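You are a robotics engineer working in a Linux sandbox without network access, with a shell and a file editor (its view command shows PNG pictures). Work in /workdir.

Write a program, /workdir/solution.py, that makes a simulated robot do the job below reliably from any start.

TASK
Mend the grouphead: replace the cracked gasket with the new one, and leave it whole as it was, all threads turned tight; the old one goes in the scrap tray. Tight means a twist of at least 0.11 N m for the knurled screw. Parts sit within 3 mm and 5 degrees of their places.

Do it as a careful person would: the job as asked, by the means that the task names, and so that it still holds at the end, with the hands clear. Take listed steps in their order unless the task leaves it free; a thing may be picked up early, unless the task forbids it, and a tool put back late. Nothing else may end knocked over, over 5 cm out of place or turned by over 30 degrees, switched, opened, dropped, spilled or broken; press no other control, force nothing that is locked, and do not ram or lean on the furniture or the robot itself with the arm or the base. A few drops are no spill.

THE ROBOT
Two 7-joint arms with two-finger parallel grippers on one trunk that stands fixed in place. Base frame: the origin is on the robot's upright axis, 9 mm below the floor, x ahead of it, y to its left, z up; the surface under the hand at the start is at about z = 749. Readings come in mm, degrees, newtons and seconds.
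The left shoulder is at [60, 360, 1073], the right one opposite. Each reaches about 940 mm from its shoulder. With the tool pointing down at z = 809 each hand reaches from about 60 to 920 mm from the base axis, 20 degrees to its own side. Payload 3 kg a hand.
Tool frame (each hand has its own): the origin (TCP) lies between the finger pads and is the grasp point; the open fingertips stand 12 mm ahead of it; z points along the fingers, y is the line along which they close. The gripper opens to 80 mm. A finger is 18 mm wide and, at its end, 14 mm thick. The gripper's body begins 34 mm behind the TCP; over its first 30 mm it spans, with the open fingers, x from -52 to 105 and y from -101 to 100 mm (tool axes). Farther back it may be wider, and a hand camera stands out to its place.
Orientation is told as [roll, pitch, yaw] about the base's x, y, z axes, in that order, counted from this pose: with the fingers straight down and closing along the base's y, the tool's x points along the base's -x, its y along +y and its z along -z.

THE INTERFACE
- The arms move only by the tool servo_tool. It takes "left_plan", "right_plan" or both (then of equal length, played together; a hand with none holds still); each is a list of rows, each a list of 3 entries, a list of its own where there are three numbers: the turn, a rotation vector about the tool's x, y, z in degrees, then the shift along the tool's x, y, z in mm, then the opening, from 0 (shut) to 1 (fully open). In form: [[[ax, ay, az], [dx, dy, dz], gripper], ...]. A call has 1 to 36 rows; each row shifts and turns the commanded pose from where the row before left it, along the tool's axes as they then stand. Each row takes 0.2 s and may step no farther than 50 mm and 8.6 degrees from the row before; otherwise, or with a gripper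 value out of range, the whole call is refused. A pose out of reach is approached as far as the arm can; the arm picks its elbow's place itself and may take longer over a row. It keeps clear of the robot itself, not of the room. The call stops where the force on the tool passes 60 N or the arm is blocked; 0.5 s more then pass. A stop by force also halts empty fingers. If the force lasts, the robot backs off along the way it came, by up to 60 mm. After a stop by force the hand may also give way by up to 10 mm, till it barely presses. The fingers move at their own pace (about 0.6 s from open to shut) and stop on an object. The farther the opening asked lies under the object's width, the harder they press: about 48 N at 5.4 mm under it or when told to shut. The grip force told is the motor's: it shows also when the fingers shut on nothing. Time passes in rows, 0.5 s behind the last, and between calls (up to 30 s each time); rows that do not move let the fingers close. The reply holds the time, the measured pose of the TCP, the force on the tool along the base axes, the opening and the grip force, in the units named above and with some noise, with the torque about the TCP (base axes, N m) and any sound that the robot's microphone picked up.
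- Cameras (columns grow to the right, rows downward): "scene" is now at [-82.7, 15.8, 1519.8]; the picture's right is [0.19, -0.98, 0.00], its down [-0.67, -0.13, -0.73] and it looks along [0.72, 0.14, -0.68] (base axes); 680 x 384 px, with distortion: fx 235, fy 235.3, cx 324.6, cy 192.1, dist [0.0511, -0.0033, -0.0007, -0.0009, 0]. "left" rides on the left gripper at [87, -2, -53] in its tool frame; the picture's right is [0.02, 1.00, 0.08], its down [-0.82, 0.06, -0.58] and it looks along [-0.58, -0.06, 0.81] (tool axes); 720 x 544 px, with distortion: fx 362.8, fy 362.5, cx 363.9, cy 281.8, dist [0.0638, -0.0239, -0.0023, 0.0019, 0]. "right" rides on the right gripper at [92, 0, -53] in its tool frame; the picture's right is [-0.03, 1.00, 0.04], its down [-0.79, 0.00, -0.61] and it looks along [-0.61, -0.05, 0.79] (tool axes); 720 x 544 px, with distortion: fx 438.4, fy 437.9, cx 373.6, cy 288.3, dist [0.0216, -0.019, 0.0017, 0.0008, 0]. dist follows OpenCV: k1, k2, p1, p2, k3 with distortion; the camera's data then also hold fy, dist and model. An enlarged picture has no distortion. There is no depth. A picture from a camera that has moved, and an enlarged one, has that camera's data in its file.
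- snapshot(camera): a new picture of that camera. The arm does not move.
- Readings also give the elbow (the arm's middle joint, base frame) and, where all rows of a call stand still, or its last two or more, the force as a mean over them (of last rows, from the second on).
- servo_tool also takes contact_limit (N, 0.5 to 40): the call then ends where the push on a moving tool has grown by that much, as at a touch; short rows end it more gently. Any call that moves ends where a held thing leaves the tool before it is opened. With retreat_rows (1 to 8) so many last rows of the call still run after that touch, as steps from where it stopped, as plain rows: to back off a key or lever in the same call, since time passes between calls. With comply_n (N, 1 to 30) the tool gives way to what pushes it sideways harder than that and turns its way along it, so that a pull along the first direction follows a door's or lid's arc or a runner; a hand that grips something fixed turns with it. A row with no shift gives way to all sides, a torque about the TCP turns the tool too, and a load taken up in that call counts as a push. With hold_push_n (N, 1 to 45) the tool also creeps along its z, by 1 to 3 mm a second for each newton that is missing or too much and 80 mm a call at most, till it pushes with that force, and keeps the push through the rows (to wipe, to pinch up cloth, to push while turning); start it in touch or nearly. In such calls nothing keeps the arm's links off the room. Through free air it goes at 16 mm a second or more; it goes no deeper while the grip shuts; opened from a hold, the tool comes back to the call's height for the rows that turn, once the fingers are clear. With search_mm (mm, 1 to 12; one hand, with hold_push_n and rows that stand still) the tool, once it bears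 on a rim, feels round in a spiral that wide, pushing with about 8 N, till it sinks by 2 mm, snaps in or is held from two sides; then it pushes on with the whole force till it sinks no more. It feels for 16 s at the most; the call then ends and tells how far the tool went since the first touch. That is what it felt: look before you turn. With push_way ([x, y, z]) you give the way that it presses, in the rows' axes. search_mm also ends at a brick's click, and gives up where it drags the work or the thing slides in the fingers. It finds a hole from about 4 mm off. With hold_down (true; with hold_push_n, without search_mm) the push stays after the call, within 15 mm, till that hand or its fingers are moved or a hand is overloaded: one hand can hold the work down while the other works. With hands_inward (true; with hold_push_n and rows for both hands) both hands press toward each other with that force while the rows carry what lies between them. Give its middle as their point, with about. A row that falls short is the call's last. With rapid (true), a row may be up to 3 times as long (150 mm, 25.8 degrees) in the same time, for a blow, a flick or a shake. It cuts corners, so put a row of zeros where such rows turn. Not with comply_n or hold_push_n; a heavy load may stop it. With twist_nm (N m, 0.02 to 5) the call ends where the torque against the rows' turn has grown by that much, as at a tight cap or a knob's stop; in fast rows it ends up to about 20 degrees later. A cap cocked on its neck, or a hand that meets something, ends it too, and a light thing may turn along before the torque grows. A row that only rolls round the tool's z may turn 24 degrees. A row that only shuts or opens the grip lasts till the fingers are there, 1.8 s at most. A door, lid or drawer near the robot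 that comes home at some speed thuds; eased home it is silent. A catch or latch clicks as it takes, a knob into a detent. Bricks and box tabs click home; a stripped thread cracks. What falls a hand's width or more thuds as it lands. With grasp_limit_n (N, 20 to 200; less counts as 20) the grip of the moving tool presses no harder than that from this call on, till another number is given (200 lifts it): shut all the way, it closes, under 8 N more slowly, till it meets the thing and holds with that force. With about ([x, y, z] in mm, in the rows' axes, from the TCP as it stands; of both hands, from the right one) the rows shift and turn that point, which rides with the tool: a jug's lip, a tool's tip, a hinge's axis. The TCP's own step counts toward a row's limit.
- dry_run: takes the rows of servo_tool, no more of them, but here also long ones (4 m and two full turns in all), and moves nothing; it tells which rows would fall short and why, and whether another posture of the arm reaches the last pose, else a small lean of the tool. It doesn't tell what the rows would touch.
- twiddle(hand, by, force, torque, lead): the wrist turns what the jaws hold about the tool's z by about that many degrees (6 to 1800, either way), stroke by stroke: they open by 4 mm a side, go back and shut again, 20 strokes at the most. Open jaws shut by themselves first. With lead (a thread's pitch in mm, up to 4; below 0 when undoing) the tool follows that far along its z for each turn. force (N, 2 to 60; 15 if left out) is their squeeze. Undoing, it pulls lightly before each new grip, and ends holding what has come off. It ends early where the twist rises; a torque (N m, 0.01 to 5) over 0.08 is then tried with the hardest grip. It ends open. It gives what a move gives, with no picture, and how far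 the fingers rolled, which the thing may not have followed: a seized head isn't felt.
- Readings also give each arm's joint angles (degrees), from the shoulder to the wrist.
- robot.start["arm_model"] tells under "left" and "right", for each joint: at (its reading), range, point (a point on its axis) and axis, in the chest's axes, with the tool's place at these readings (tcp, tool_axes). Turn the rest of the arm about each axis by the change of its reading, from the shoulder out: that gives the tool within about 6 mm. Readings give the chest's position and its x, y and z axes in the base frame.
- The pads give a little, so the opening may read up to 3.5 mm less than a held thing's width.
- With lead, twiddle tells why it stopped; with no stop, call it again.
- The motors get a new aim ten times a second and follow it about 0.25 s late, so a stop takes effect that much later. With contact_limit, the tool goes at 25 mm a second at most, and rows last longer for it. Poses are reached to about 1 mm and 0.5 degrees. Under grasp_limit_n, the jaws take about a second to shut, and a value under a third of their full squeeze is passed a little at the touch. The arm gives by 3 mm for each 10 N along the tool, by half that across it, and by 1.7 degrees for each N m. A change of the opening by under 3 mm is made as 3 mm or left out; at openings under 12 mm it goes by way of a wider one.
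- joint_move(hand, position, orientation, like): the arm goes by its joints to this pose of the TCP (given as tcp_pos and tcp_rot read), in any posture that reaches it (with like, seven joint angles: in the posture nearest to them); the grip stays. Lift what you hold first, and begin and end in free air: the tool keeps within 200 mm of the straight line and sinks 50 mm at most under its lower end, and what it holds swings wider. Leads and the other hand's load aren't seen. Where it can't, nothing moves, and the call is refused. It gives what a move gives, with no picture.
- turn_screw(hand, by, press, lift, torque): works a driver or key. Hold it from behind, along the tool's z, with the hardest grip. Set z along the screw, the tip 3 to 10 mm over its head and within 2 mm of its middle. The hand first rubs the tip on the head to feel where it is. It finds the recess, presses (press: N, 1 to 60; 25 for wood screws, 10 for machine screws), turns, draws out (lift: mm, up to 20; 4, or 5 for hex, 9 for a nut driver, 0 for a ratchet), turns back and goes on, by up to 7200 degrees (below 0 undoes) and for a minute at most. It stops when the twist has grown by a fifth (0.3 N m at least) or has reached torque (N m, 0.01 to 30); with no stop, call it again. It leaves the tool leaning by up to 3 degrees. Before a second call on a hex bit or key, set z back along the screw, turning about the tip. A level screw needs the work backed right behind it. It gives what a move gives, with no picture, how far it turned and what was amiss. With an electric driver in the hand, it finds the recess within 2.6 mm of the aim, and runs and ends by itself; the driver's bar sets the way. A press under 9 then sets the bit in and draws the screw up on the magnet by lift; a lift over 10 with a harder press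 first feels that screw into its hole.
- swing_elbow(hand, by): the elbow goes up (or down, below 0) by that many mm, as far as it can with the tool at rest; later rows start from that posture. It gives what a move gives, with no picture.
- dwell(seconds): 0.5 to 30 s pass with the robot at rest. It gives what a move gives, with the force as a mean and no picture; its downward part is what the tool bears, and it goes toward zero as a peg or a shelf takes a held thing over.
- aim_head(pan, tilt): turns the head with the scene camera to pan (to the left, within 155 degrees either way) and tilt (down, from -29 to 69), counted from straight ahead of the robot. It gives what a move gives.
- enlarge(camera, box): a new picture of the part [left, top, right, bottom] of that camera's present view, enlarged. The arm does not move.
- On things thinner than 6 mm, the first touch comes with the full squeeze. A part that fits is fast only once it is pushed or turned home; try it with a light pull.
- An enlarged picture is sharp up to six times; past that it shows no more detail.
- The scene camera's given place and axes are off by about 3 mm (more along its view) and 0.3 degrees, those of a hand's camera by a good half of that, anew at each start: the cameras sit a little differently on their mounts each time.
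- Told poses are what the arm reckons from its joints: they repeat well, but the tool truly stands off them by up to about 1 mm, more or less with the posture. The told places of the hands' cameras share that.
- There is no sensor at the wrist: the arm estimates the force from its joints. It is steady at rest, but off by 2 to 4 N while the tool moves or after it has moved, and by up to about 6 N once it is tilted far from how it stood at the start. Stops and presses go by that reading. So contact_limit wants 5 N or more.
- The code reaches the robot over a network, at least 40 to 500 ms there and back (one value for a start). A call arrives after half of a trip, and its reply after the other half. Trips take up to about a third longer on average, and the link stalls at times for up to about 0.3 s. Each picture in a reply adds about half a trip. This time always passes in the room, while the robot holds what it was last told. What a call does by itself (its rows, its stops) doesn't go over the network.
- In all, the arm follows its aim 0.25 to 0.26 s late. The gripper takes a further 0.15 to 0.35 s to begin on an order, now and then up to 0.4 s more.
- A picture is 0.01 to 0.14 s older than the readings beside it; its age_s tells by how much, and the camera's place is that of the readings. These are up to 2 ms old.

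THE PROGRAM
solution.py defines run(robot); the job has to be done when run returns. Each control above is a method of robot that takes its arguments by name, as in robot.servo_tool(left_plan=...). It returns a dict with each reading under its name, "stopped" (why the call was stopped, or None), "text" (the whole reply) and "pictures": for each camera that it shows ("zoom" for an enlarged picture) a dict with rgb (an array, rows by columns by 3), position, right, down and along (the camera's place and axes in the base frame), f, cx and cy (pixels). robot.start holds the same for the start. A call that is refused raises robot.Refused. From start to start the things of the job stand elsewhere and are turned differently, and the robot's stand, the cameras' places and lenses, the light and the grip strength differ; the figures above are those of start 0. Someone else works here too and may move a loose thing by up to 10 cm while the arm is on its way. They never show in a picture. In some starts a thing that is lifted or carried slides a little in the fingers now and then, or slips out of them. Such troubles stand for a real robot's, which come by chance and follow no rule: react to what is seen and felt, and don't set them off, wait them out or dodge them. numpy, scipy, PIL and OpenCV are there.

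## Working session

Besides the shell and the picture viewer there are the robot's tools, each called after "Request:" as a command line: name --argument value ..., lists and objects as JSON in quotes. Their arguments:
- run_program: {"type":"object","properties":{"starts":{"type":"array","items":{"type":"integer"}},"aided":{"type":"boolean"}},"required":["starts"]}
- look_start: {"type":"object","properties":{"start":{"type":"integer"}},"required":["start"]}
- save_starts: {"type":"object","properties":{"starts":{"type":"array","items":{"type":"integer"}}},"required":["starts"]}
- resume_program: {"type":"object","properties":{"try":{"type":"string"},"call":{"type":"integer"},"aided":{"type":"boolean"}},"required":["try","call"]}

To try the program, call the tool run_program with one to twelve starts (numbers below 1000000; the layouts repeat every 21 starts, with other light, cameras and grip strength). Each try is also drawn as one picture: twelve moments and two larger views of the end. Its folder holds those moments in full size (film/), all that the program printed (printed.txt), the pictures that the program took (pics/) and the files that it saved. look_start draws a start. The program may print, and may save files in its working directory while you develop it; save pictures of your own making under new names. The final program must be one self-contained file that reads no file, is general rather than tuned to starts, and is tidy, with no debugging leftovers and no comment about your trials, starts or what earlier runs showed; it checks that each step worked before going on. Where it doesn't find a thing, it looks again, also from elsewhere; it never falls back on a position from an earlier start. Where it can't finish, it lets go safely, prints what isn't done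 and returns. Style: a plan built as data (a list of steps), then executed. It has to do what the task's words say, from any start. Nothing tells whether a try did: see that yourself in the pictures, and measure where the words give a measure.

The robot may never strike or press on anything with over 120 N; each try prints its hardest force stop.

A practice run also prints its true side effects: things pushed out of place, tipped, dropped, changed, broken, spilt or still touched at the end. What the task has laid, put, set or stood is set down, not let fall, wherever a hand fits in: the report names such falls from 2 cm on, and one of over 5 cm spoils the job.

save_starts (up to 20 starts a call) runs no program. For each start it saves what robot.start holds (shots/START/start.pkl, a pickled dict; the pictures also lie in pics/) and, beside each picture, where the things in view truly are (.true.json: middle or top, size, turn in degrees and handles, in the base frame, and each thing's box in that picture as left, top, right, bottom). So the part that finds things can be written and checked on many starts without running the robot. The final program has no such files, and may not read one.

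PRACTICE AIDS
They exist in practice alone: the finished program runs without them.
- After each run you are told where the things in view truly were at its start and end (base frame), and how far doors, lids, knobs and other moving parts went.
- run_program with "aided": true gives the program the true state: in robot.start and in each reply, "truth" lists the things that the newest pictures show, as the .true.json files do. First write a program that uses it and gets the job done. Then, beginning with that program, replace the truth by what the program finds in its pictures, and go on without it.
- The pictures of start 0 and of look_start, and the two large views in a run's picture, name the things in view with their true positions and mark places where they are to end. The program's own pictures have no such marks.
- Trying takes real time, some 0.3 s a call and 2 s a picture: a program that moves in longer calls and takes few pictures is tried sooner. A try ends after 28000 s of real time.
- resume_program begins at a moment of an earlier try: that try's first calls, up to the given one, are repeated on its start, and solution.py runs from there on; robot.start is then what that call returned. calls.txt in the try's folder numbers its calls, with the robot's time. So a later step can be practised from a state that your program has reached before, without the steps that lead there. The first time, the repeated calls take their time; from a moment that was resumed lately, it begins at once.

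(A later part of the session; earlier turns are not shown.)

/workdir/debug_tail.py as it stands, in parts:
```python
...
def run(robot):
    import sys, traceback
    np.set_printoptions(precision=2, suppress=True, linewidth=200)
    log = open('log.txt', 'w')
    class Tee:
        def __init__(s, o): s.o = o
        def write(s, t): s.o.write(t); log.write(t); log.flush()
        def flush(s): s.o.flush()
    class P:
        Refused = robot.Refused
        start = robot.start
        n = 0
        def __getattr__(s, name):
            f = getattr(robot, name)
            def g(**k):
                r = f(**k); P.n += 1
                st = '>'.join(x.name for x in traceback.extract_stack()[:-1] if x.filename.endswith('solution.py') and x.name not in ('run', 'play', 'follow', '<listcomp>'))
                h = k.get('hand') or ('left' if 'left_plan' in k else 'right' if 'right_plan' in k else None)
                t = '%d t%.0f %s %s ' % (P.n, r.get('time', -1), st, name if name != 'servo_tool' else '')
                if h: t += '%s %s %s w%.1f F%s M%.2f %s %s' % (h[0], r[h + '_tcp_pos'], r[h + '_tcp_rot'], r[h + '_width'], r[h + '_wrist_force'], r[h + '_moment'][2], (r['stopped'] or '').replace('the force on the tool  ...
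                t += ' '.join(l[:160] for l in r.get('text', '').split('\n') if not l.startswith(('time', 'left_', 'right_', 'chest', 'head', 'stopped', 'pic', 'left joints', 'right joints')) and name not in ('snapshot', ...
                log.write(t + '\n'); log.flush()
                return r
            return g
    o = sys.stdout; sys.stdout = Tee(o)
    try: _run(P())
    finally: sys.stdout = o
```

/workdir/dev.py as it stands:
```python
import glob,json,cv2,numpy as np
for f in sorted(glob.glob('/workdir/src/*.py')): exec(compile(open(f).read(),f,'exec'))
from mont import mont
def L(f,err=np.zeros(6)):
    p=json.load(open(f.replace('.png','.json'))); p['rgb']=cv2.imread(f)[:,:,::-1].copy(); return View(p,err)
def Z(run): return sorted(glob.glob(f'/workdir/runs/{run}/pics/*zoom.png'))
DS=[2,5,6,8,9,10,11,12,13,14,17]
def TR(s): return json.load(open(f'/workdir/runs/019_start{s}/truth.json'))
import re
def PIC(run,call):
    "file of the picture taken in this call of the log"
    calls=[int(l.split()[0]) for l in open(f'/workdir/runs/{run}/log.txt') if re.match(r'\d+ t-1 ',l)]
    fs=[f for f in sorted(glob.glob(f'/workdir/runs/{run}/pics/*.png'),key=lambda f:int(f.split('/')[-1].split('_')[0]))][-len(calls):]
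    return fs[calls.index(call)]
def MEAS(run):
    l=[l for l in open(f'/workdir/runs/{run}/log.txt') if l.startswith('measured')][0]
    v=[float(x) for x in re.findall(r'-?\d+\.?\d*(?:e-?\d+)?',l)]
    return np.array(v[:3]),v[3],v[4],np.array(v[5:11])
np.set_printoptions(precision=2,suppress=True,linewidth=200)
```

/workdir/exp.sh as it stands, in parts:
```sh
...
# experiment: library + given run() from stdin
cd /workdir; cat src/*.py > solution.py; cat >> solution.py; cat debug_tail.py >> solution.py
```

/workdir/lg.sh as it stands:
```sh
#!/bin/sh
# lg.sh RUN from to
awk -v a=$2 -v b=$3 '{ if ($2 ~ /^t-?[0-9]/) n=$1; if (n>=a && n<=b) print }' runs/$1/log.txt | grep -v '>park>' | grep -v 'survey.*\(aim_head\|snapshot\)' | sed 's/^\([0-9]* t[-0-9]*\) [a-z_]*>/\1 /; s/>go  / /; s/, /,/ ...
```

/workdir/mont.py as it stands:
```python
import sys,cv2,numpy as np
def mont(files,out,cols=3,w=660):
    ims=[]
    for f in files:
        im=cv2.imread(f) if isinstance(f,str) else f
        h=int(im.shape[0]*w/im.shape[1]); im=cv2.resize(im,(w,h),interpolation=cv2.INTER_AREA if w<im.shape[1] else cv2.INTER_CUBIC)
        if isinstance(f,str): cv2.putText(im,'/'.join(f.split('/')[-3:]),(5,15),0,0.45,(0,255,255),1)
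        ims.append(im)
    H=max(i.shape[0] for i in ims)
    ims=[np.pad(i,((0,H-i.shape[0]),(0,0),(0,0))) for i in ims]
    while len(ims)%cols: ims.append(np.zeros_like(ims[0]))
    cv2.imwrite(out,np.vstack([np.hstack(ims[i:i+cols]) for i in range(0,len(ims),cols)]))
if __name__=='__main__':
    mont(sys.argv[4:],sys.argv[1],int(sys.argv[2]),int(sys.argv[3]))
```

Request:
run_program --starts '[100,101,102,103,104,105,106,107,108,109,113,119]'

```text
start 100: the program ran to its end; ended at 692 s after 329 calls; force stops 0; side effects: none; picture: runs/024_start100/film.png
truly, at the start (base frame, mm): new gasket middle [792.0, -271.0, 740.0], turned -62.0 degrees; group screen middle [768.0, -116.0, 804.0], turned -92.0 degrees; knurled screw middle [768.0, -116.0, 813.0], turned -92.0 degrees; cracked gasket middle [768.0, -116.0, 791.0], turned -92.0 degrees; scrap tray top [753.0, 122.0, 739.0], turned -103.0 degrees; scrap tray middle [753.0, 122.0, 749.0], turned -103.0 degrees; screw holder middle [676.0, -282.0, 744.0], turned -69.0 degrees; returned grouphead middle [796.0, -117.0, 777.0], turned -92.0 degrees
truly, at the end (base frame, mm): new gasket middle [768.0, -117.0, 791.0], turned -104.0 degrees; group screen middle [619.0, -189.0, 743.0], turned -95.0 degrees; knurled screw middle [608.0, -191.0, 751.0], turned -3.0 degrees; cracked gasket middle [756.0, 119.0, 744.0], turned -42.0 degrees; scrap tray top [753.0, 122.0, 739.0], turned -103.0 degrees
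measured [ 768.12 -116.07  734.82] 1.0704793024661083 -2.0 [ 1.21  1.3  -3.3  -0.05 -0.03 -0.09] 811.8987867492483 9.996655914877461
Done: find and measure the grouphead.
rise 2.7000000000000455
rise 5.600000000000023
Done: undo the knurled screw.
Done: lift off the screen with the screw.
dark share 0.36585365853658536
Done: take out the cracked gasket.
in tray None None
gasket left [624.61  -1.47 737.63] -1.7946713759923796 0.5503439516395149
in tray Round(middle=array([757.19, 118.56, 740.23]), normal=array([-0.04,  0.01,  1.  ])) 51.25819169293984
Done: put the cracked gasket in the scrap tray.
gasket right [ 791.8  -271.03  739.57] 0.14240973243090593 0.7226247564492011
in hand [ 1.16 -0.13 -0.14] 0.8197795395216587 0.8055555555555556
post [ 1.    0.5  74.93] aim [0.04 0.7  0.  ]
lowered [0. 0.] [ 0.4  -0.17 -0.42]
red share 1.0
Done: fit the new gasket.
screen Round(middle=array([ 615.82, -183.56,  751.12]), normal=array([0., 0., 1.])) [ 616.  -184.   751.1]
in hand (array([-0.18,  0.15, -0.01]), 0.4094901024848183)
lowered [0. 0.] [1.03 0.57 2.1 ]
lowered [1.3 0. ] [ 1.23 -0.43  2.2 ]
lowered [-1.3  0. ] [-0.57  0.07  2.1 ]
lowered [0.65 1.13] [0.23 1.07 3.4 ]
lowered [-0.65 -1.13] [-0.57 -0.73  3.2 ]
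lowered [-0.65  1.13] [0.23 0.77 3.1 ]
lowered [ 0.65 -1.13] [ 0.63 -0.43  3.3 ]
lowered [2.6 0. ] [ 3.53 -0.53  3.3 ]
lowered [-2.6  0. ] [-3.87  0.07 -2.9 ]
screen placed (array([-3.99, -0.8 , -0.02]), 0.030758587897283456)
screen Round(middle=array([ 763.98, -116.28,  811.88]), normal=array([0., 0., 1.])) [ 767.97 -115.17  811.9 ]
in hand (array([-0.11, -0.07,  0.6 ]), 0.03234692397353369)
lowered [0. 0.] [0.53 0.37 8.  ]
lowered [1.3 0. ] [1.13 0.17 7.5 ]
lowered [-1.3  0. ] [-2.37 -0.33  5.9 ]
lowered [0.65 1.13] [1.23 1.37 6.5 ]
lowered [-0.65 -1.13] [ 0.03 -0.33  6.8 ]
lowered [-0.65  1.13] [-0.57  1.07  6.1 ]
lowered [ 0.65 -1.13] [ 1.23 -0.73  6.  ]
lowered [2.6 0. ] [ 3.13 -0.63  5.8 ]
lowered [-2.6  0. ] [-3.07  0.37  2.1 ]
lowered [1.3  2.25] [2.03 1.97 5.8 ]
lowered [-1.3  -2.25] [-1.87 -2.13  2.1 ]
lowered [-1.3   2.25] [-2.57  3.47  2.7 ]
lowered [ 1.3  -2.25] [ 2.83 -2.63  5.7 ]
screen Round(middle=array([ 616.1 , -189.16,  751.37]), normal=array([0., 0., 1.])) [ 616.  -188.   751.1]
Stopped: the screen is nowhere to be seen. Not done: put back the screen with the screw; turn the screw tight; clear the hands.

start 101: the program ran to its end; ended at 672 s after 314 calls; force stops 0; side effects: none; picture: runs/024_start101/film.png
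truly, at the start (base frame, mm): new gasket middle [799.0, -156.0, 754.0], turned 179.0 degrees; group screen middle [750.0, 8.0, 816.0], turned -86.0 degrees; knurled screw middle [750.0, 8.0, 824.0], turned -86.0 degrees; cracked gasket middle [750.0, 8.0, 803.0], turned -86.0 degrees; scrap tray top [718.0, 245.0, 753.0], turned -70.0 degrees; scrap tray middle [718.0, 245.0, 763.0], turned -70.0 degrees; screw holder middle [674.0, -185.0, 758.0], turned -135.0 degrees; returned grouphead middle [777.0, 9.0, 790.0], turned -86.0 degrees
truly, at the end (base frame, mm): new gasket middle [750.0, 9.0, 803.0], turned 145.0 degrees; group screen middle [750.0, -1.0, 816.0], turned -123.0 degrees; knurled screw middle [784.0, 200.0, 759.0], turned -148.0 degrees; cracked gasket middle [716.0, 243.0, 758.0], turned -114.0 degrees; scrap tray top [717.0, 246.0, 753.0], turned -69.0 degrees
measured [750.     7.44 749.69] 1.0320508621842033 3.5 [-0.87 -0.26  0.81 -0.25  0.01  0.1 ] 824.0013040936425 9.6881813413697
Done: find and measure the grouphead.
rise 3.0
rise 5.899999999999977
Done: undo the knurled screw.
Done: lift off the screen with the screw.
dark share 0.3902439024390244
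Done: take out the cracked gasket.
in tray Round(middle=array([716.76, 241.62, 756.94]), normal=array([-0.01,  0.  ,  1.  ])) 51.06355429308121
Done: put the cracked gasket in the scrap tray.
gasket right [ 796.29 -155.69  755.29] 1.1543648027172821 0.7721734367630428
gasket left [599.62  -0.91 753.87] -0.2638949726699593 0.781082958307265
in hand [ 0.62  1.37 -1.16] 0.5584927320085707 0.7916666666666666
post [-0.4   0.6  72.24] aim [ 0.63 -1.24  0.  ]
lowered [0. 0.] [ 0.62 -0.18 13.26]
lowered [1.3 0. ] [ 0.92 -0.18 11.76]
lowered [-1.3  0. ] [-0.68  0.72 -0.54]
red share 1.0
Done: fit the new gasket.
screen Round(middle=array([600.82, 151.69, 764.92]), normal=array([0., 0., 1.])) [600.   152.   765.38]
in hand (array([-0.93,  0.02, -0.21]), 0.07241962142685898)
lowered [0. 0.] [ 0.65 -0.64 -0.5 ]
screen placed (array([-0.29, -0.59,  0.01]), 1.2077822112013175)
Done: put back the screen with the screw.
rise -4.699999999999932
twists 0.023333333333333334 [-0.06 -0.01 -0.05 -0.08 -0.07 -0.11 -0.13 -0.08 -0.07 -0.04 -0.03 -0.01 -0.01 -0.   -0.    0.01]
rise -10.299999999999955
twists 0.02 [-0.06 -0.04 -0.08 -0.08 -0.11 -0.04 -0.07 -0.04  0.   -0.02  0.02 -0.01 -0.04 -0.09 -0.05 -0.01]
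rise -10.299999999999955
twists -0.10666666666666667 [0.02 0.09 0.13 0.11 0.14 0.17 0.2  0.18 0.14 0.12 0.13 0.09 0.12 0.05 0.08 0.06]
rise -10.399999999999977
Done: turn the screw tight.
Done: clear the hands.

start 102: the program ran to its end; ended at 627 s after 245 calls; force stops 0; side effects: bg screen is still touched; picture: runs/024_start102/film.png
truly, at the start (base frame, mm): new gasket middle [774.0, -209.0, 745.0], turned 3.0 degrees; group screen middle [766.0, 5.0, 810.0], turned -97.0 degrees; knurled screw middle [766.0, 5.0, 818.0], turned -97.0 degrees; cracked gasket middle [766.0, 5.0, 797.0], turned -97.0 degrees; scrap tray top [759.0, 258.0, 745.0], turned -113.0 degrees; screw holder middle [608.0, -163.0, 749.0], turned -154.0 degrees; scrap tray middle [759.0, 258.0, 755.0], turned -113.0 degrees; returned grouphead middle [794.0, 2.0, 783.0], turned -97.0 degrees
truly, at the end (base frame, mm): new gasket middle [766.0, 6.0, 797.0], turned -95.0 degrees; group screen middle [399.0, 519.0, 1023.0], turned -97.0 degrees; knurled screw middle [399.0, 519.0, 1032.0], turned 160.0 degrees; cracked gasket middle [760.0, 255.0, 749.0], turned -68.0 degrees; scrap tray top [759.0, 258.0, 745.0], turned -113.0 degrees
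measured [765.91   5.87 739.59] 1.0723963393112386 -6.5 [-0.6  -0.72  0.02  0.09  0.24 -0.04] 816.8005202021392 9.883920160216565
Done: find and measure the grouphead.
rise 2.400000000000091
rise 4.800000000000068
Done: undo the knurled screw.
Done: lift off the screen with the screw.
dark share 0.3902439024390244
Done: take out the cracked gasket.
in tray Round(middle=array([760.19, 254.63, 747.3 ]), normal=array([-0.03,  0.  ,  1.  ])) 58.82886625608171
Done: put the cracked gasket in the scrap tray.
gasket right [ 772.96 -210.15  746.61] 2.4106397759625224 0.6621160484282659
gasket left [608.07  -0.42 744.97] 0.7663506072317432 0.7148819276889783
in hand [0.67 0.6  0.56] 0.8004828046969528 0.5972222222222222
post [ 1.6   0.   75.07] aim [ 0.17 -0.22  0.  ]
lowered [0. 0.] [ 0.18  0.43 -0.08]
red share 1.0
Done: fit the new gasket.
screen Round(middle=array([627.02, 151.6 , 757.02]), normal=array([0., 0., 1.])) [628.   152.   755.89]
screen Round(middle=array([626.24, 152.49, 756.9 ]), normal=array([0., 0., 1.])) [616.    32.   755.89]
in hand (array([-0.32,  0.23,  1.18]), 0.19320523295394743)
lowered [0. 0.] [-10.96  46.28   9.4 ]
lowered [1.3 0. ] [-5.16 52.38  9.5 ]
lowered [-1.3  0. ] [-8.16 46.98  9.1 ]
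lowered [0.65 1.13] [-9.06 46.08  9.1 ]
lowered [-0.65 -1.13] [-7.96 48.28  9.2 ]
lowered [-0.65  1.13] [-7.76 47.08  9.3 ]
lowered [ 0.65 -1.13] [-7.46 47.48  8.9 ]
lowered [2.6 0. ] [-5.36 49.78  9.  ]
lowered [-2.6  0. ] [ 2.84 61.08  6.7 ]
Stopped: row 1 steps farther than a row can; nothing moved. Not done: put back the screen with the screw; turn the screw tight; clear the hands.

start 103: the program ran to its end; ended at 864 s after 433 calls; force stops 0; side effects: none; picture: runs/024_start103/film.png
truly, at the start (base frame, mm): new gasket middle [747.0, -53.0, 735.0], turned -166.0 degrees; group screen middle [753.0, 244.0, 796.0], turned -77.0 degrees; knurled screw middle [753.0, 244.0, 804.0], turned -77.0 degrees; cracked gasket middle [753.0, 244.0, 784.0], turned -77.0 degrees; scrap tray top [674.0, 483.0, 734.0], turned -84.0 degrees; screw holder middle [714.0, 82.0, 738.0], turned -30.0 degrees; scrap tray middle [674.0, 483.0, 744.0], turned -84.0 degrees
truly, at the end (base frame, mm): new gasket middle [753.0, 245.0, 784.0], turned 77.0 degrees; group screen middle [554.0, 381.0, 738.0], turned -79.0 degrees; knurled screw middle [555.0, 386.0, 746.0], turned -100.0 degrees; cracked gasket middle [677.0, 481.0, 739.0], turned -39.0 degrees; scrap tray top [675.0, 483.0, 734.0], turned -84.0 degrees; scrap tray middle [675.0, 483.0, 744.0], turned -84.0 degrees
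.9 ]
lowered [-0.65  1.13] [-0.25  0.72  8.  ]
lowered [ 0.65 -1.13] [ 0.55 -1.28  7.8 ]
lowered [2.6 0. ] [ 3.05 -0.28  7.7 ]
lowered [-2.6  0. ] [-3.05  0.02  7.5 ]
lowered [1.3  2.25] [1.85 2.02 7.7 ]
lowered [-1.3  -2.25] [-1.95 -2.48  7.7 ]
lowered [-1.3   2.25] [-0.65  1.82  7.8 ]
lowered [ 1.3  -2.25] [ 1.65 -2.28  7.5 ]
screen Round(middle=array([599.53, 243.93, 746.18]), normal=array([ 0., -0.,  1.])) [600.   244.   745.81]
in hand (array([-0.1 ,  0.32,  0.17]), 0.05706688596140119)
lowered [0. 0.] [0.65 0.52 8.2 ]
lowered [1.3 0. ] [ 1.35 -0.38  8.1 ]
lowered [-1.3  0. ] [-1.25 -0.18  8.1 ]
lowered [0.65 1.13] [0.65 1.02 8.  ]
lowered [-0.65 -1.13] [-0.55 -1.58  7.9 ]
lowered [-0.65  1.13] [0.05 2.02 7.9 ]
lowered [ 0.65 -1.13] [ 1.35 -1.58  7.9 ]
lowered [2.6 0. ] [1.95 0.72 7.9 ]
lowered [-2.6  0. ] [-2.15 -0.58  7.7 ]
lowered [1.3  2.25] [1.95 2.12 7.7 ]
lowered [-1.3  -2.25] [-1.05 -2.18  7.9 ]
lowered [-1.3   2.25] [-0.95  2.22  7.8 ]
lowered [ 1.3  -2.25] [ 1.05 -2.28  7.9 ]
screen Round(middle=array([560.28, 364.54, 745.65]), normal=array([0., 0., 1.])) [560.   364.   745.81]
in hand (array([-0.08,  0.43, -1.24]), 0.101676254891046)
lowered [0. 0.] [1.55 0.32 8.3 ]
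lowered [1.3 0. ] [ 1.15 -0.48  8.3 ]
lowered [-1.3  0. ] [-1.85  0.42  8.2 ]
lowered [0.65 1.13] [1.15 0.42 8.2 ]
lowered [-0.65 -1.13] [-0.65 -1.28  7.9 ]
lowered [-0.65  1.13] [-0.25  0.72  8.1 ]
lowered [ 0.65 -1.13] [ 0.45 -0.88  8.  ]
lowered [2.6 0. ] [ 3.05 -0.08  8.1 ]
lowered [-2.6  0. ] [-2.85 -0.68  7.9 ]
lowered [1.3  2.25] [2.05 2.22 8.  ]
lowered [-1.3  -2.25] [-1.35 -1.38  8.  ]
lowered [-1.3   2.25] [-1.55  1.52  8.  ]
lowered [ 1.3  -2.25] [ 1.65 -2.48  7.9 ]
screen Round(middle=array([587.77, 264.91, 745.39]), normal=array([0., 0., 1.])) [588.   264.   745.81]
in hand (array([ 0.14, -0.16, -0.16]), 0.35481954049902936)
lowered [0. 0.] [0.55 0.32 7.5 ]
lowered [1.3 0. ] [ 1.45 -0.48  7.6 ]
lowered [-1.3  0. ] [-1.25 -0.48  7.7 ]
lowered [0.65 1.13] [1.35 1.42 7.5 ]
lowered [-0.65 -1.13] [-0.65 -1.38  7.3 ]
lowered [-0.65  1.13] [-0.85  0.82  7.5 ]
lowered [ 0.65 -1.13] [ 1.45 -1.18  7.5 ]
lowered [2.6 0. ] [ 1.35 -0.38  7.3 ]
lowered [-2.6  0. ] [-1.15 -0.38  7.4 ]
lowered [1.3  2.25] [1.05 3.12 7.4 ]
lowered [-1.3  -2.25] [-0.75 -2.48  7.2 ]
lowered [-1.3   2.25] [-0.65  2.72  7.3 ]
lowered [ 1.3  -2.25] [ 0.85 -2.28  7.3 ]
Stopped: the screen does not go back into its place. Not done: put back the screen with the screw; turn the screw tight; clear the hands.

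start 104: the program ran to its end; ended at 912 s after 435 calls; force stops 0; side effects: none; picture: runs/024_start104/film.png
truly, at the start (base frame, mm): new gasket middle [764.0, -75.0, 737.0], turned 76.0 degrees; group screen middle [773.0, 71.0, 793.0], turned -92.0 degrees; knurled screw middle [773.0, 71.0, 801.0], turned -92.0 degrees; cracked gasket middle [773.0, 71.0, 782.0], turned -92.0 degrees; scrap tray top [755.0, 345.0, 737.0], turned -104.0 degrees; screw holder middle [615.0, -55.0, 757.0], turned -60.0 degrees; scrap tray middle [755.0, 345.0, 746.0], turned -104.0 degrees
truly, at the end (base frame, mm): new gasket middle [773.0, 72.0, 782.0], turned -147.0 degrees; group screen middle [624.0, 233.0, 740.0], turned -103.0 degrees; knurled screw middle [623.0, 234.0, 748.0], turned 164.0 degrees; cracked gasket middle [756.0, 341.0, 741.0], turned -59.0 degrees; scrap tray top [755.0, 345.0, 737.0], turned -104.0 degrees
.7 ]
lowered [ 0.65 -1.13] [-0.68 15.54 14.9 ]
lowered [2.6 0. ] [-0.08 14.24  7.6 ]
lowered [-2.6  0. ] [-0.68 14.44  8.  ]
lowered [1.3  2.25] [ 0.12 14.44  7.7 ]
lowered [-1.3  -2.25] [-0.28 14.34  7.6 ]
lowered [-1.3   2.25] [-0.38 14.34  7.6 ]
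lowered [ 1.3  -2.25] [-1.88 13.24  7.5 ]
screen Round(middle=array([624.68,  96.28, 746.96]), normal=array([-0.,  0.,  1.])) [624.    96.   747.32]
in hand (array([ 0.03, -0.1 ,  0.78]), 0.2959125000432784)
lowered [0. 0.] [-1.98 12.54  5.2 ]
lowered [1.3 0. ] [-1.68 11.94  5.2 ]
lowered [-1.3  0. ] [-2.38 13.74  4.6 ]
lowered [0.65 1.13] [-1.68 15.04 11.8 ]
lowered [-0.65 -1.13] [-0.68 16.14 12.1 ]
lowered [-0.65  1.13] [ 0.12 17.44 13.3 ]
lowered [ 0.65 -1.13] [-0.18 15.14 11.8 ]
lowered [2.6 0. ] [-0.58 16.84 13.1 ]
lowered [-2.6  0. ] [-1.28 16.44 13.7 ]
lowered [1.3  2.25] [ 0.32 16.64 11.8 ]
lowered [-1.3  -2.25] [-0.08 17.64 11.5 ]
lowered [-1.3   2.25] [ 0.12 19.04 13.7 ]
lowered [ 1.3  -2.25] [-0.18 15.54 12.5 ]
screen Round(middle=array([623.66, 220.16, 747.44]), normal=array([-0., -0.,  1.])) [624.   220.   747.32]
in hand (array([-1.16, -0.06,  0.52]), 0.5451301695562812)
lowered [0. 0.] [-2.68 12.14  5.3 ]
lowered [1.3 0. ] [ 0.52 13.84  5.9 ]
lowered [-1.3  0. ] [ 0.52 13.84  5.9 ]
lowered [0.65 1.13] [ 0.52 13.84  5.9 ]
lowered [-0.65 -1.13] [ 0.52 13.84  5.9 ]
lowered [-0.65  1.13] [ 0.52 13.84  5.9 ]
lowered [ 0.65 -1.13] [ 0.52 13.84  5.9 ]
lowered [2.6 0. ] [ 0.52 13.84  5.9 ]
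lowered [-2.6  0. ] [ 0.52 13.84  5.9 ]
lowered [1.3  2.25] [ 0.52 13.84  5.9 ]
lowered [-1.3  -2.25] [ 0.52 13.84  5.9 ]
lowered [-1.3   2.25] [ 0.52 13.84  5.9 ]
lowered [ 1.3  -2.25] [ 0.52 13.84  5.9 ]
screen Round(middle=array([623.56, 111.67, 747.05]), normal=array([ 0., -0.,  1.])) [624.   112.   747.32]
in hand (array([-0.78, -0.28,  1.2 ]), 0.20421786967792718)
lowered [0. 0.] [-3.08 10.94  4.  ]
lowered [1.3 0. ] [-0.98 13.94  8.5 ]
lowered [-1.3  0. ] [ 0.72 19.14 11.8 ]
lowered [0.65 1.13] [ 0.62 18.64 11.7 ]
lowered [-0.65 -1.13] [ 1.62 18.74 11.5 ]
lowered [-0.65  1.13] [ 0.32 16.44 11.6 ]
lowered [ 0.65 -1.13] [ 0.12 15.74 11.3 ]
lowered [2.6 0. ] [ 1.62 17.74 11.4 ]
lowered [-2.6  0. ] [-0.68 13.64 11.4 ]
lowered [1.3  2.25] [ 0.32 14.04  6.3 ]
lowered [-1.3  -2.25] [ 0.62 17.24 11.  ]
lowered [-1.3   2.25] [ 0.82 18.04 11.5 ]
lowered [ 1.3  -2.25] [ 0.52 16.24 11.2 ]
Stopped: the screen does not go back into its place. Not done: put back the screen with the screw; turn the screw tight; clear the hands.

start 105: the program ran to its end; ended at 1000 s after 435 calls; force stops 0; side effects: none; picture: runs/024_start105/film.png
truly, at the start (base frame, mm): new gasket middle [834.0, -147.0, 753.0], turned 120.0 degrees; group screen middle [780.0, 75.0, 815.0], turned -81.0 degrees; knurled screw middle [780.0, 75.0, 823.0], turned -81.0 degrees; cracked gasket middle [780.0, 75.0, 802.0], turned -81.0 degrees; scrap tray top [725.0, 311.0, 753.0], turned -86.0 degrees; screw holder middle [655.0, -56.0, 774.0], turned -105.0 degrees; scrap tray middle [725.0, 311.0, 763.0], turned -86.0 degrees; returned grouphead middle [807.0, 79.0, 789.0], turned -81.0 degrees
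truly, at the end (base frame, mm): new gasket middle [780.0, 76.0, 802.0], turned 65.0 degrees; group screen middle [620.0, 164.0, 756.0], turned -82.0 degrees; knurled screw middle [620.0, 164.0, 765.0], turned 59.0 degrees; cracked gasket middle [728.0, 308.0, 757.0], turned -41.0 degrees; scrap tray top [725.0, 311.0, 753.0], turned -86.0 degrees
9 ]
lowered [ 0.65 -1.13] [ 0.08 15.28  7.  ]
lowered [2.6 0. ] [ 0.08 15.28  6.9 ]
lowered [-2.6  0. ] [ 0.08 15.28  6.9 ]
lowered [1.3  2.25] [ 0.08 15.28  6.9 ]
lowered [-1.3  -2.25] [ 0.08 15.28  6.9 ]
lowered [-1.3   2.25] [ 0.08 15.28  6.9 ]
lowered [ 1.3  -2.25] [ 0.08 15.28  6.9 ]
screen Round(middle=array([583.81, 287.66, 764.28]), normal=array([ 0., -0.,  1.])) [584.   288.   763.89]
in hand (array([-0.18, -0.2 , -0.05]), 0.09629490827154769)
lowered [0. 0.] [-2.42 17.28 14.4 ]
lowered [1.3 0. ] [-1.22 17.78 14.2 ]
lowered [-1.3  0. ] [-1.82 17.38 12.9 ]
lowered [0.65 1.13] [-0.32 16.68 12.5 ]
lowered [-0.65 -1.13] [-0.52 15.68  7.3 ]
lowered [-0.65  1.13] [-0.92 15.38  5.6 ]
lowered [ 0.65 -1.13] [-0.92 15.38  5.6 ]
lowered [2.6 0. ] [-0.92 15.38  5.6 ]
lowered [-2.6  0. ] [-0.92 15.38  5.6 ]
lowered [1.3  2.25] [-0.92 15.38  5.6 ]
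lowered [-1.3  -2.25] [-0.92 15.38  5.6 ]
lowered [-1.3   2.25] [-0.92 15.38  5.6 ]
lowered [ 1.3  -2.25] [-0.92 15.38  5.6 ]
screen Round(middle=array([619.75, 171.34, 764.17]), normal=array([ 0., -0.,  1.])) [620.   172.   763.89]
in hand (array([-1.1 ,  0.  ,  0.33]), 0.1818266181645763)
lowered [0. 0.] [-4.12 12.38  6.7 ]
lowered [1.3 0. ] [-0.82 15.38  6.3 ]
lowered [-1.3  0. ] [-1.02 15.58  6.2 ]
lowered [0.65 1.13] [-1.12 15.58  6.2 ]
lowered [-0.65 -1.13] [-1.12 15.58  6.2 ]
lowered [-0.65  1.13] [-1.12 15.58  6.2 ]
lowered [ 0.65 -1.13] [-1.12 15.58  6.2 ]
lowered [2.6 0. ] [-1.12 15.58  6.2 ]
lowered [-2.6  0. ] [-1.12 15.58  6.2 ]
lowered [1.3  2.25] [-1.12 15.58  6.2 ]
lowered [-1.3  -2.25] [-1.12 15.58  6.2 ]
lowered [-1.3   2.25] [-1.12 15.58  6.2 ]
lowered [ 1.3  -2.25] [-1.12 15.58  6.2 ]
screen Round(middle=array([583.39, 275.36, 764.2 ]), normal=array([ 0., -0.,  1.])) [584.   276.   763.89]
in hand (array([-0.59, -0.25,  0.98]), 0.36714717553749493)
lowered [0. 0.] [-3.32 17.58 13.2 ]
lowered [1.3 0. ] [ 0.38 20.28 13.2 ]
lowered [-1.3  0. ] [-0.12 19.68 13.1 ]
lowered [0.65 1.13] [-0.42 17.38 13.  ]
lowered [-0.65 -1.13] [-0.42 17.98 12.8 ]
lowered [-0.65  1.13] [-0.42 17.28 12.7 ]
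lowered [ 0.65 -1.13] [-0.52 15.48  6.3 ]
lowered [2.6 0. ] [-0.92 15.38  5.9 ]
lowered [-2.6  0. ] [-2.52 15.58  6.7 ]
lowered [1.3  2.25] [-2.42 15.58  6.6 ]
lowered [-1.3  -2.25] [-2.42 15.48  6.5 ]
lowered [-1.3   2.25] [-2.42 15.48  6.5 ]
lowered [ 1.3  -2.25] [-2.42 15.48  6.5 ]
Stopped: the screen does not go back into its place. Not done: put back the screen with the screw; turn the screw tight; clear the hands.

start 106: the program ran to its end; ended at 909 s after 300 calls; force stops 0; side effects: none; picture: runs/024_start106/film.png
truly, at the start (base frame, mm): new gasket middle [782.0, -208.0, 741.0], turned 16.0 degrees; group screen middle [810.0, 168.0, 797.0], turned -83.0 degrees; knurled screw middle [810.0, 168.0, 804.0], turned -83.0 degrees; cracked gasket middle [810.0, 168.0, 786.0], turned -83.0 degrees; scrap tray top [744.0, 414.0, 741.0], turned -94.0 degrees; scrap tray middle [744.0, 414.0, 751.0], turned -94.0 degrees; screw holder middle [735.0, -51.0, 744.0], turned -68.0 degrees; returned grouphead middle [834.0, 171.0, 773.0], turned -83.0 degrees
truly, at the end (base frame, mm): new gasket middle [810.0, 169.0, 786.0], turned 88.0 degrees; group screen middle [810.0, 168.0, 797.0], turned -84.0 degrees; knurled screw middle [810.0, 168.0, 804.0], turned -40.0 degrees; cracked gasket middle [746.0, 412.0, 745.0], turned -50.0 degrees; scrap tray top [744.0, 414.0, 741.0], turned -94.0 degrees
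measured [809.39 168.45 735.68] 0.9446720005585862 7.0 [-0.98 -0.3  -1.32  0.2   0.07 -0.  ] 803.7009880921321 9.631927168887946
Done: find and measure the grouphead.
rise 2.2999999999999545
rise 4.199999999999932
Done: undo the knurled screw.
Done: lift off the screen with the screw.
dark share 0.2926829268292683
Done: take out the cracked gasket.
in tray Round(middle=array([746.25, 411.74, 741.68]), normal=array([-0.02, -0.  ,  1.  ])) 59.714921198589906
Done: put the cracked gasket in the scrap tray.
gasket right [ 783.97 -209.33  736.36] -3.3853329522737567 0.8956379596496324
gasket left [654.01  -6.38 740.31] 0.5594220567246566 0.9181112598316028
in hand [ 1.37  1.2  -0.01] 0.18507005305664898 0.7986111111111112
post [ 1.2   0.   66.13] aim [-0.16 -1.2   0.  ]
lowered [0. 0.] [ 1.   -0.18  0.18]
red share 1.0
Done: fit the new gasket.
screen Round(middle=array([648.88, 279.99, 751.  ]), normal=array([ 0., -0.,  1.])) [648.   280.   750.04]
in hand (array([-0.41, -0.19,  2.82]), 0.16084605970720206)
lowered [0. 0.] [ 0.46 -0.75 -0.2 ]
screen placed (array([-0.06, -0.83,  0.99]), 0.17179186187057968)
Done: put back the screen with the screw.
rise 7.2999999999999545
rise 4.5
rise 1.3999999999999773
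rise 1.0
rise 1.2999999999999545
rise 1.2999999999999545
rise 1.3999999999999773
rise 1.1999999999999318
rise 1.1999999999999318
rise 1.099999999999909
Stopped: the screw does not come tight. Not done: turn the screw tight; clear the hands.

start 107: the program ran to its end; ended at 250 s after 148 calls; force stops 0; side effects: none; picture: runs/024_start107/film.png
truly, at the start (base frame, mm): 
truly, at the end (base frame, mm): new gasket middle [806.0, -184.0, 738.0], turned -17.0 degrees; group screen middle [783.0, -9.0, 797.0], turned -76.0 degrees; knurled screw middle [783.0, -9.0, 805.0], turned -75.0 degrees; cracked gasket middle [783.0, -9.0, 785.0], turned -76.0 degrees; scrap tray top [711.0, 248.0, 737.0], turned -67.0 degrees
measured [782.84  -8.15 733.62] 0.9941023837755738 14.5 [-1.3  -0.07  1.67 -0.   -0.03 -0.09] 805.2001651728264 9.958566631310509
Done: find and measure the grouphead.
rise 2.6000000000000227
rise -0.10000000000002274
rise 7.2999999999999545
rise 0.0
rise -0.10000000000002274
rise 0.0
rise 0.10000000000002274
rise -0.10000000000002274
rise 5.600000000000023
Stopped: the screw does not come out of its thread. Not done: undo the knurled screw; lift off the screen with the screw; take out the cracked gasket; put the cracked gasket in the scrap tray; fit the new gasket; put back the screen with the screw; turn the screw tight; clear the hands.

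start 108: the program ran to its end; ended at 722 s after 259 calls; force stops 0; side effects: none; picture: runs/024_start108/film.png
truly, at the start (base frame, mm): new gasket middle [733.0, -171.0, 753.0], turned 93.0 degrees; group screen middle [769.0, 89.0, 816.0], turned -78.0 degrees; knurled screw middle [769.0, 89.0, 825.0], turned -78.0 degrees; cracked gasket middle [769.0, 89.0, 803.0], turned -78.0 degrees; scrap tray top [719.0, 311.0, 753.0], turned -77.0 degrees; scrap tray middle [719.0, 311.0, 762.0], turned -77.0 degrees; screw holder middle [671.0, -96.0, 757.0], turned -63.0 degrees
truly, at the end (base frame, mm): new gasket middle [768.0, 91.0, 803.0], turned 65.0 degrees; group screen middle [769.0, 90.0, 816.0], turned -81.0 degrees; knurled screw middle [768.0, 90.0, 825.0], turned 17.0 degrees; cracked gasket middle [721.0, 308.0, 757.0], turned -33.0 degrees; scrap tray top [720.0, 311.0, 753.0], turned -77.0 degrees
measured [768.84  89.61 748.27] 1.0462471042244659 12.5 [-2.83 -1.01 -3.39  0.11  0.08  0.14] 823.5996513428576 10.322942461234543
Done: find and measure the grouphead.
rise 2.7000000000000455
rise 5.7000000000000455
Done: undo the knurled screw.
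Done: lift off the screen with the screw.
dark share 0.04878048780487805
Done: take out the cracked gasket.
in tray Round(middle=array([722.42, 308.56, 755.5 ]), normal=array([-0.03, -0.  ,  1.  ])) 55.44890895806762
Done: put the cracked gasket in the scrap tray.
gasket right [ 733.6  -171.14  754.08] 1.3123162406967595 0.42580428208385546
gasket left [635.51   8.43 753.45] 0.6765245607195993 0.6370706636546125
in hand [ 0.85  0.65 -0.8 ] 0.4251462868134505 0.7569444444444444
post [ 1.7  -0.5  73.24] aim [ 2.04 -1.21  0.  ]
lowered [0. 0.] [ 0.07  0.01 14.7 ]
lowered [1.3 0. ] [ 1.27 -0.29 15.3 ]
lowered [-1.3  0. ] [-1.53  0.01  0.1 ]
red share 1.0
Done: fit the new gasket.
screen Round(middle=array([592.88, 217.18, 764.58]), normal=array([ 0., -0.,  1.])) [592.   216.   764.17]
in hand (array([-0.71, -0.34,  0.5 ]), 0.10664424669365519)
lowered [0. 0.] [0.71 0.69 0.2 ]
screen placed (array([-0.11,  1.08,  0.31]), 0.2711743072266552)
Done: put back the screen with the screw.
rise 6.100000000000023
rise 2.900000000000091
twists 0.016666666666666663 [-0.17  0.15  0.19  0.18  0.2   0.16  0.03  0.13  0.18  0.19  0.15  0.14  0.24  0.35]
rise -0.2999999999999545
Done: turn the screw tight.
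Done: clear the hands.

start 109: the program ran to its end; ended at 776 s after 261 calls; force stops 0; side effects: none; picture: runs/024_start109/film.png
truly, at the start (base frame, mm): new gasket middle [647.0, -290.0, 753.0], turned -68.0 degrees; group screen middle [775.0, -10.0, 816.0], turned -96.0 degrees; knurled screw middle [775.0, -10.0, 825.0], turned -96.0 degrees; cracked gasket middle [775.0, -10.0, 804.0], turned -96.0 degrees; scrap tray top [763.0, 245.0, 752.0], turned -77.0 degrees; scrap tray middle [763.0, 245.0, 762.0], turned -77.0 degrees; screw holder middle [625.0, -165.0, 757.0], turned -40.0 degrees; returned grouphead middle [802.0, -13.0, 790.0], turned -96.0 degrees
truly, at the end (base frame, mm): new gasket middle [775.0, -10.0, 804.0], turned -83.0 degrees; group screen middle [774.0, -10.0, 816.0], turned -97.0 degrees; knurled screw middle [774.0, -10.0, 825.0], turned 34.0 degrees; cracked gasket middle [762.0, 246.0, 757.0], turned 39.0 degrees; scrap tray top [763.0, 245.0, 752.0], turned -77.0 degrees
measured [775.12 -10.62 749.08] 1.0585415015735449 -5.5 [ 0.23  2.3   0.11  0.1  -0.14 -0.05] 825.2991325640286 9.9201282333869
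Done: find and measure the grouphead.
rise 2.699999999999932
rise 5.5
Done: undo the knurled screw.
Done: lift off the screen with the screw.
dark share 0.1951219512195122
Done: take out the cracked gasket.
in tray None None
gasket left [627.59  85.25 753.54] -0.10049150309646393 0.41866109796518713
in tray Round(middle=array([762.69, 247.34, 757.27]), normal=array([-0.02,  0.  ,  1.  ])) 54.3923349669939
Done: put the cracked gasket in the scrap tray.
gasket right [ 647.26 -289.46  753.45] -0.18158049649014174 0.5504721594192195
in hand [-0.17 -0.61 -0.52] 1.0225577447641427 0.7986111111111112
post [ 0.6  0.2 74.1] aim [1.46 1.03 0.  ]
lowered [0. 0.] [-0.78  0.18 -0.41]
red share 1.0
Done: fit the new gasket.
screen Round(middle=array([615.08, -39.2 , 765.18]), normal=array([ 0., -0.,  1.])) [616.   -40.   765.17]
in hand (array([-0.49,  0.19, -1.02]), 0.21700205060160277)
lowered [0. 0.] [0.23 0.22 0.7 ]
screen placed (array([-0.38,  0.21,  0.24]), 0.03309198864098391)
Done: put back the screen with the screw.
rise 7.199999999999932
rise 4.5
rise 1.5
twists 0.19666666666666666 [0.11 0.16 0.29 0.3 ]
rise -0.3000000000000682
Done: turn the screw tight.
Done: clear the hands.

start 113: the program ran to its end; ended at 600 s after 217 calls; force stops 0; side effects: none; picture: runs/024_start113/film.png
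truly, at the start (base frame, mm): new gasket middle [903.0, -219.0, 752.0], turned -131.0 degrees; group screen middle [790.0, -77.0, 813.0], turned -87.0 degrees; knurled screw middle [790.0, -77.0, 821.0], turned -87.0 degrees; cracked gasket middle [790.0, -77.0, 800.0], turned -87.0 degrees; scrap tray top [773.0, 160.0, 751.0], turned -98.0 degrees; screw holder middle [741.0, -265.0, 773.0], turned 111.0 degrees; scrap tray middle [773.0, 160.0, 760.0], turned -98.0 degrees; returned grouphead middle [816.0, -76.0, 787.0], turned -87.0 degrees
truly, at the end (base frame, mm): new gasket middle [903.0, -219.0, 752.0], turned -131.0 degrees; group screen middle [648.0, -208.0, 755.0], turned -87.0 degrees; knurled screw middle [648.0, -208.0, 763.0], turned 30.0 degrees; cracked gasket middle [636.0, 0.0, 752.0], turned -80.0 degrees; scrap tray top [773.0, 160.0, 751.0], turned -98.0 degrees
measured [789.73 -77.63 747.59] 1.0112589989869138 3.0 [ 0.53  1.56 -2.68 -0.02  0.11  0.15] 820.3994617053286 10.08696911957314
Done: find and measure the grouphead.
rise 2.5
rise 5.100000000000023
Done: undo the knurled screw.
Done: lift off the screen with the screw.
dark share 0.5853658536585366
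dark share 0.5853658536585366
dark share 0.5853658536585366
dark share 0.6341463414634146
dark share 0.5365853658536586
Stopped: the cracked gasket does not come out. Not done: take out the cracked gasket; put the cracked gasket in the scrap tray; fit the new gasket; put back the screen with the screw; turn the screw tight; clear the hands.

start 119: the program ran to its end; ended at 611 s after 274 calls; force stops 0; side effects: none; picture: runs/024_start119/film.png
truly, at the start (base frame, mm): new gasket middle [884.0, -110.0, 736.0], turned -153.0 degrees; group screen middle [754.0, 40.0, 793.0], turned -88.0 degrees; knurled screw middle [754.0, 40.0, 801.0], turned -88.0 degrees; cracked gasket middle [754.0, 40.0, 782.0], turned -88.0 degrees; scrap tray top [720.0, 264.0, 736.0], turned -95.0 degrees; screw holder middle [705.0, -101.0, 740.0], turned -144.0 degrees; scrap tray middle [720.0, 264.0, 747.0], turned -95.0 degrees; returned grouphead middle [779.0, 41.0, 769.0], turned -88.0 degrees
truly, at the end (base frame, mm): new gasket middle [755.0, 41.0, 782.0], turned 148.0 degrees; group screen middle [754.0, 41.0, 793.0], turned -117.0 degrees; knurled screw middle [956.0, -163.0, 740.0], turned 19.0 degrees; cracked gasket middle [725.0, 262.0, 740.0], turned -49.0 degrees; scrap tray top [720.0, 264.0, 736.0], turned -95.0 degrees
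measured [754.67  39.96 731.63] 0.9496123482390201 2.5 [-1.82  0.59 -3.47 -0.14 -0.04  0.12] 799.9988519369498 10.005291191368062
Done: find and measure the grouphead.
rise 2.0
rise 4.100000000000023
Done: undo the knurled screw.
Done: lift off the screen with the screw.
dark share 0.0975609756097561
Done: take out the cracked gasket.
in tray Round(middle=array([725.33, 261.18, 738.57]), normal=array([-0.04,  0.  ,  1.  ])) 57.84584352171188
Done: put the cracked gasket in the scrap tray.
gasket right [ 881.93 -110.87  738.47] 2.7551092274768507 0.12296721484383985
gasket left [590.37  10.99 735.44] -0.2721892472007994 0.5015368922695219
in hand [-0.19  0.04 -0.38] 0.5030466824585008 0.7708333333333334
post [ 0.1  -0.2  66.47] aim [ 0.8  -0.38  0.  ]
lowered [0. 0.] [ 0.57  0.19 -0.7 ]
red share 1.0
Done: fit the new gasket.
screen Round(middle=array([587.96, 143.47, 746.35]), normal=array([ 0., -0.,  1.])) [588.   144.   746.06]
in hand (array([-1.07, -0.87,  0.29]), 0.4285558457028589)
lowered [0. 0.] [ 0.78 -0.36  0.6 ]
screen placed (array([-1.05, -0.2 ,  0.1 ]), 0.18720909902130559)
Done: put back the screen with the screw.
rise -9.5
twists -0.09666666666666668 [ 0.14 -0.03  0.06  0.06 -0.01 -0.04  0.15  0.09 -0.02 -0.14 -0.02 -0.01  0.02 -0.09  0.07 -0.1 ]
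rise -9.5
twists -0.11333333333333333 [ 0.05 -0.01  0.03  0.19  0.08  0.14  0.18  0.21  0.01  0.07 -0.03 -0.08 -0.09  0.    0.07 -0.01]
rise -9.5
Done: turn the screw tight.
Done: clear the hands.
```

```bash
cd /workdir && python3 - <<'E'
s=open('debug_tail.py').read()
s=s.replace("def write(s, t): s.o.write(t); log.write(t); log.flush()","""def write(s, t):
            if t.startswith(('Stopped', 'Done: clear')): s.o.write(t[:110] + '\\n')
            log.write(t); log.flush()""")
s=s.replace("r[h + '_moment'][2], (r","r[h + '_moment'][2], 'e%.0f ' % r[h + '_elbow'][2] + (r")
s=s.replace("log.write(t + '\\n'); log.flush()\n                return r","log.write(t + '\\n'); log.flush()\n                if h: print(P.n, h, r[h + '_joint angles'], r[h + '_elbow'], file=joints, flush=True)\n                return r").replace("    log = open('log.txt', 'w')\n","    log = open('log.txt', 'w'); joints = open('joints.txt', 'w')\n")
open('debug_tail.py','w').write(s)
E
./lg.sh 024_start107 36 80 170 | grep -v 'travel'; echo; ./lg.sh 024_start102 190 222 330 | grep -v 'look_at'
```

```text
36 t-1 measure_grouphead>sight_screen>look>enlarged enlarge 
40 t-1 measure_grouphead>sight_screen>look>enlarged enlarge 
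43 t-1 measure_grouphead>look_at>look snapshot 
47 t76 measure_grouphead>feel_head>feel l [778.9,-6.3,827.5] [-0.2,-0.1,14.4] w3.8 F[0.1,0.5,-0.6] M-0.05 row 18: TOUCH 
measured [782.84  -8.15 733.62] 0.9941023837755738 14.5 [-1.3  -0.07  1.67 -0.   -0.03 -0.09] 805.2001651728264 9.958566631310509
Done: find and measure the grouphead.
52 t83 straddle_head l [779.4,-6.3,830.6] [0.0,-0.3,14.6] w29.7 F[0.9,0.3,-0.7] M0.11  left hand out of reach,approached as far as the arm can: row 6 (row 6: the arm is s
53 t86 twiddle twiddle l [779.3,-6.4,830.6] [0.0,-0.3,14.5] w0.0 F[0.8,0.4,-0.6] M0.10 the jaws are shut,and hold nothing fingers rolled: 0.0 strokes: 0
58 t94 feel_head>feel l [779.1,-5.9,830.1] [-0.1,-0.1,14.5] w2.1 F[-0.6,-0.4,-0.4] M-0.04  left hand out of reach,approached as far as the arm can: row 14 (row 14: the ar
rise 2.6000000000000227
63 t101 straddle_head l [778.4,-6.3,832.4] [0.0,0.0,14.5] w30.1 F[-0.2,0.2,-0.3] M-0.01  left hand out of reach,approached as far as the arm can: row 6 (row 6: the arm is
64 t104 twiddle twiddle l [778.4,-6.3,832.4] [0.0,0.0,14.5] w0.0 F[-0.2,0.2,-0.3] M0.00 the jaws are shut,and hold nothing fingers rolled: 0.0 strokes: 0
69 t114 feel_head>feel l [778.4,-5.9,827.4] [0.0,0.0,14.5] w2.1 F[-0.3,-0.5,0.0] M0.04 row 19: TOUCH 
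rise -0.10000000000002274
74 t120 straddle_head l [778.8,-5.9,832.7] [0.0,0.0,14.5] w30.1 F[-1.2,0.6,-0.3] M0.11  left hand out of reach,approached as far as the arm can: row 5 (row 5: the arm is 
75 t124 twiddle twiddle l [778.9,-5.9,832.8] [0.0,0.0,14.5] w0.0 F[-1.2,0.6,-0.4] M0.11 the jaws are shut,and hold nothing fingers rolled: 0.0 strokes: 0
80 t131 feel_head>feel l [779.8,-6.2,834.8] [-0.2,-0.2,14.5] w2.1 F[0.6,-0.7,0.3] M-0.07  left hand out of reach,approached as far as the arm can: row 11 (row 11: the arm
rise 7.2999999999999545

190 t489 carry l [627.3,151.2,840.5] [0.0,0.0,-6.5] w53.8 F[-0.1,-0.4,-0.8] M-0.04  
191 t489 carry  l [628.7,150.4,839.6] [0.0,0.1,-6.5] w45.1 F[-1.1,1.1,-1.5] M-0.02 row 1: the held thing left the tool 
192 t490 lay_screen_aside>carry l [628.8,150.5,839.8] [0.0,0.0,-6.5] w25.3 F[-0.2,1.2,0.1] M0.03  
193 t492 lay_screen_aside>carry  l [615.5,32.9,799.6] [0.1,0.2,-6.3] w0.0 F[-1.7,0.3,1.1] M0.19  
194 t493 lay_screen_aside>let_go>grip  l [615.3,32.7,799.5] [0.1,0.2,-6.3] w14.1 F[0.8,-1.5,1.4] M0.02  
195 t495 lay_screen_aside>let_go l [615.9,32.7,824.5] [0.1,0.1,-6.3] w14.1 F[-0.1,0.2,-0.6] M0.38  
200 t-1 survey>enlarged enlarge 
screen Round(middle=array([626.24,152.49,756.9 ]),normal=array([0.,0.,1.])) [616.    32.   755.89]
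206 t511 pick_screen>travel l [627.0,152.5,874.3] [0.0,-0.1,-6.4] w80.0 F[0.6,0.7,0.0] M0.18  
207 t512 pick_screen>travel>grip  l [626.9,152.6,873.9] [0.0,-0.1,-6.5] w73.9 F[1.9,0.0,0.0] M0.04  
208 t514 pick_screen>travel l [626.7,151.8,780.3] [0.0,0.1,-6.5] w73.9 F[-1.2,-0.4,0.5] M0.16  
209 t516 pick_screen l [626.5,152.0,757.6] [0.0,0.1,-6.5] w73.9 F[-0.6,0.4,2.1] M0.09  
210 t517 pick_screen>grip  l [626.5,151.9,757.7] [0.0,0.1,-6.5] w58.6 F[-0.6,0.1,2.2] M0.09  
211 t520 carry l [626.7,152.4,839.6] [0.0,0.1,-6.5] w58.6 F[-0.2,-1.0,-0.4] M-0.07  
212 t523 carry  l [733.8,40.3,834.7] [-0.1,0.2,-6.7] w58.6 F[-0.6,0.3,-0.2] M0.11  left hand out of reach,approached as far as the arm can: row 10 (row 10: joint 1 at its end (1 is at the shoulder); short by 13.0 mm and 0.0 degrees)
213 t-1 look>enlarged enlarge 
in hand (array([-0.32, 0.23, 1.18]),0.19320523295394743)
214 t528 lower_into_place l [745.9,47.4,834.6] [-0.5,-0.9,-4.3] w58.6 F[-0.3,0.6,-1.3] M0.26  
215 t535 lower_into_place>feel l [754.6,52.2,827.7] [-1.4,-1.7,-2.8] w58.6 F[-0.8,-0.8,1.2] M0.09 row 32: TOUCH 
lowered [0. 0.] [-10.96  46.28   9.4 ]
216 t536 lower_into_place l [754.2,53.1,827.8] [-1.2,-1.6,-3.3] w58.6 F[0.6,0.4,0.8] M0.12  left hand out of reach,approached as far as the arm can: row 2 (row 2: joint 1 at its end (1 is at the shoulder); short by 3.0 mm and 2.0 degrees)
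217 t542 lower_into_place l [757.0,54.4,828.0] [-1.2,-2.0,-2.8] w58.6 F[0.4,-0.1,-0.9] M0.29  
218 t544 lower_into_place>feel l [760.4,58.3,827.8] [-1.4,-2.0,-2.4] w58.6 F[-1.1,-0.4,3.6] M0.00 row 11: TOUCH 
lowered [1.3 0. ] [-5.16 52.38  9.5 ]
219 t545 lower_into_place l [759.3,58.0,827.6] [-1.4,-2.0,-2.4] w58.6 F[-0.9,0.3,2.4] M0.01  
220 t551 lower_into_place l [755.5,51.9,827.6] [-1.4,-2.2,-3.3] w58.6 F[1.1,1.8,-1.5] M0.04  
221 t556 lower_into_place>feel l [757.4,52.9,827.4] [-1.8,-2.2,-2.9] w58.6 F[-1.0,-0.6,1.3] M-0.03 row 20: TOUCH 
lowered [-1.3  0. ] [-8.16 46.98  9.1 ]
222 t557 lower_into_place l [756.3,52.5,827.3] [-2.0,-2.3,-2.9] w58.6 F[-1.8,-0.3,0.1] M0.14  left hand out of reach,approached as far as the arm can: row 1 (row 1: joint 1 at its end (1 is at the shoulder); short by 3.0 mm and 2.0 degrees)
```

```bash
cd /workdir && cat > /tmp/t6.py <<'E'
import sys; sys.path.insert(0,'/workdir')
exec(open('/workdir/dev.py').read())
fs=[]
for s in (100,101,103,119):
    run=f'024_start{s}'; calls=[int(l.split()[0]) for l in open(f'runs/{run}/log.txt') if 'refit_screen' in l and 'enlarge' in l and 'survey' not in l]
    fs+=[PIC(run,c) for c in calls[1:4]]
mont(fs,'/tmp/m.png',3,480)
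E
python3 /tmp/t6.py
```

```text
(no output)
```

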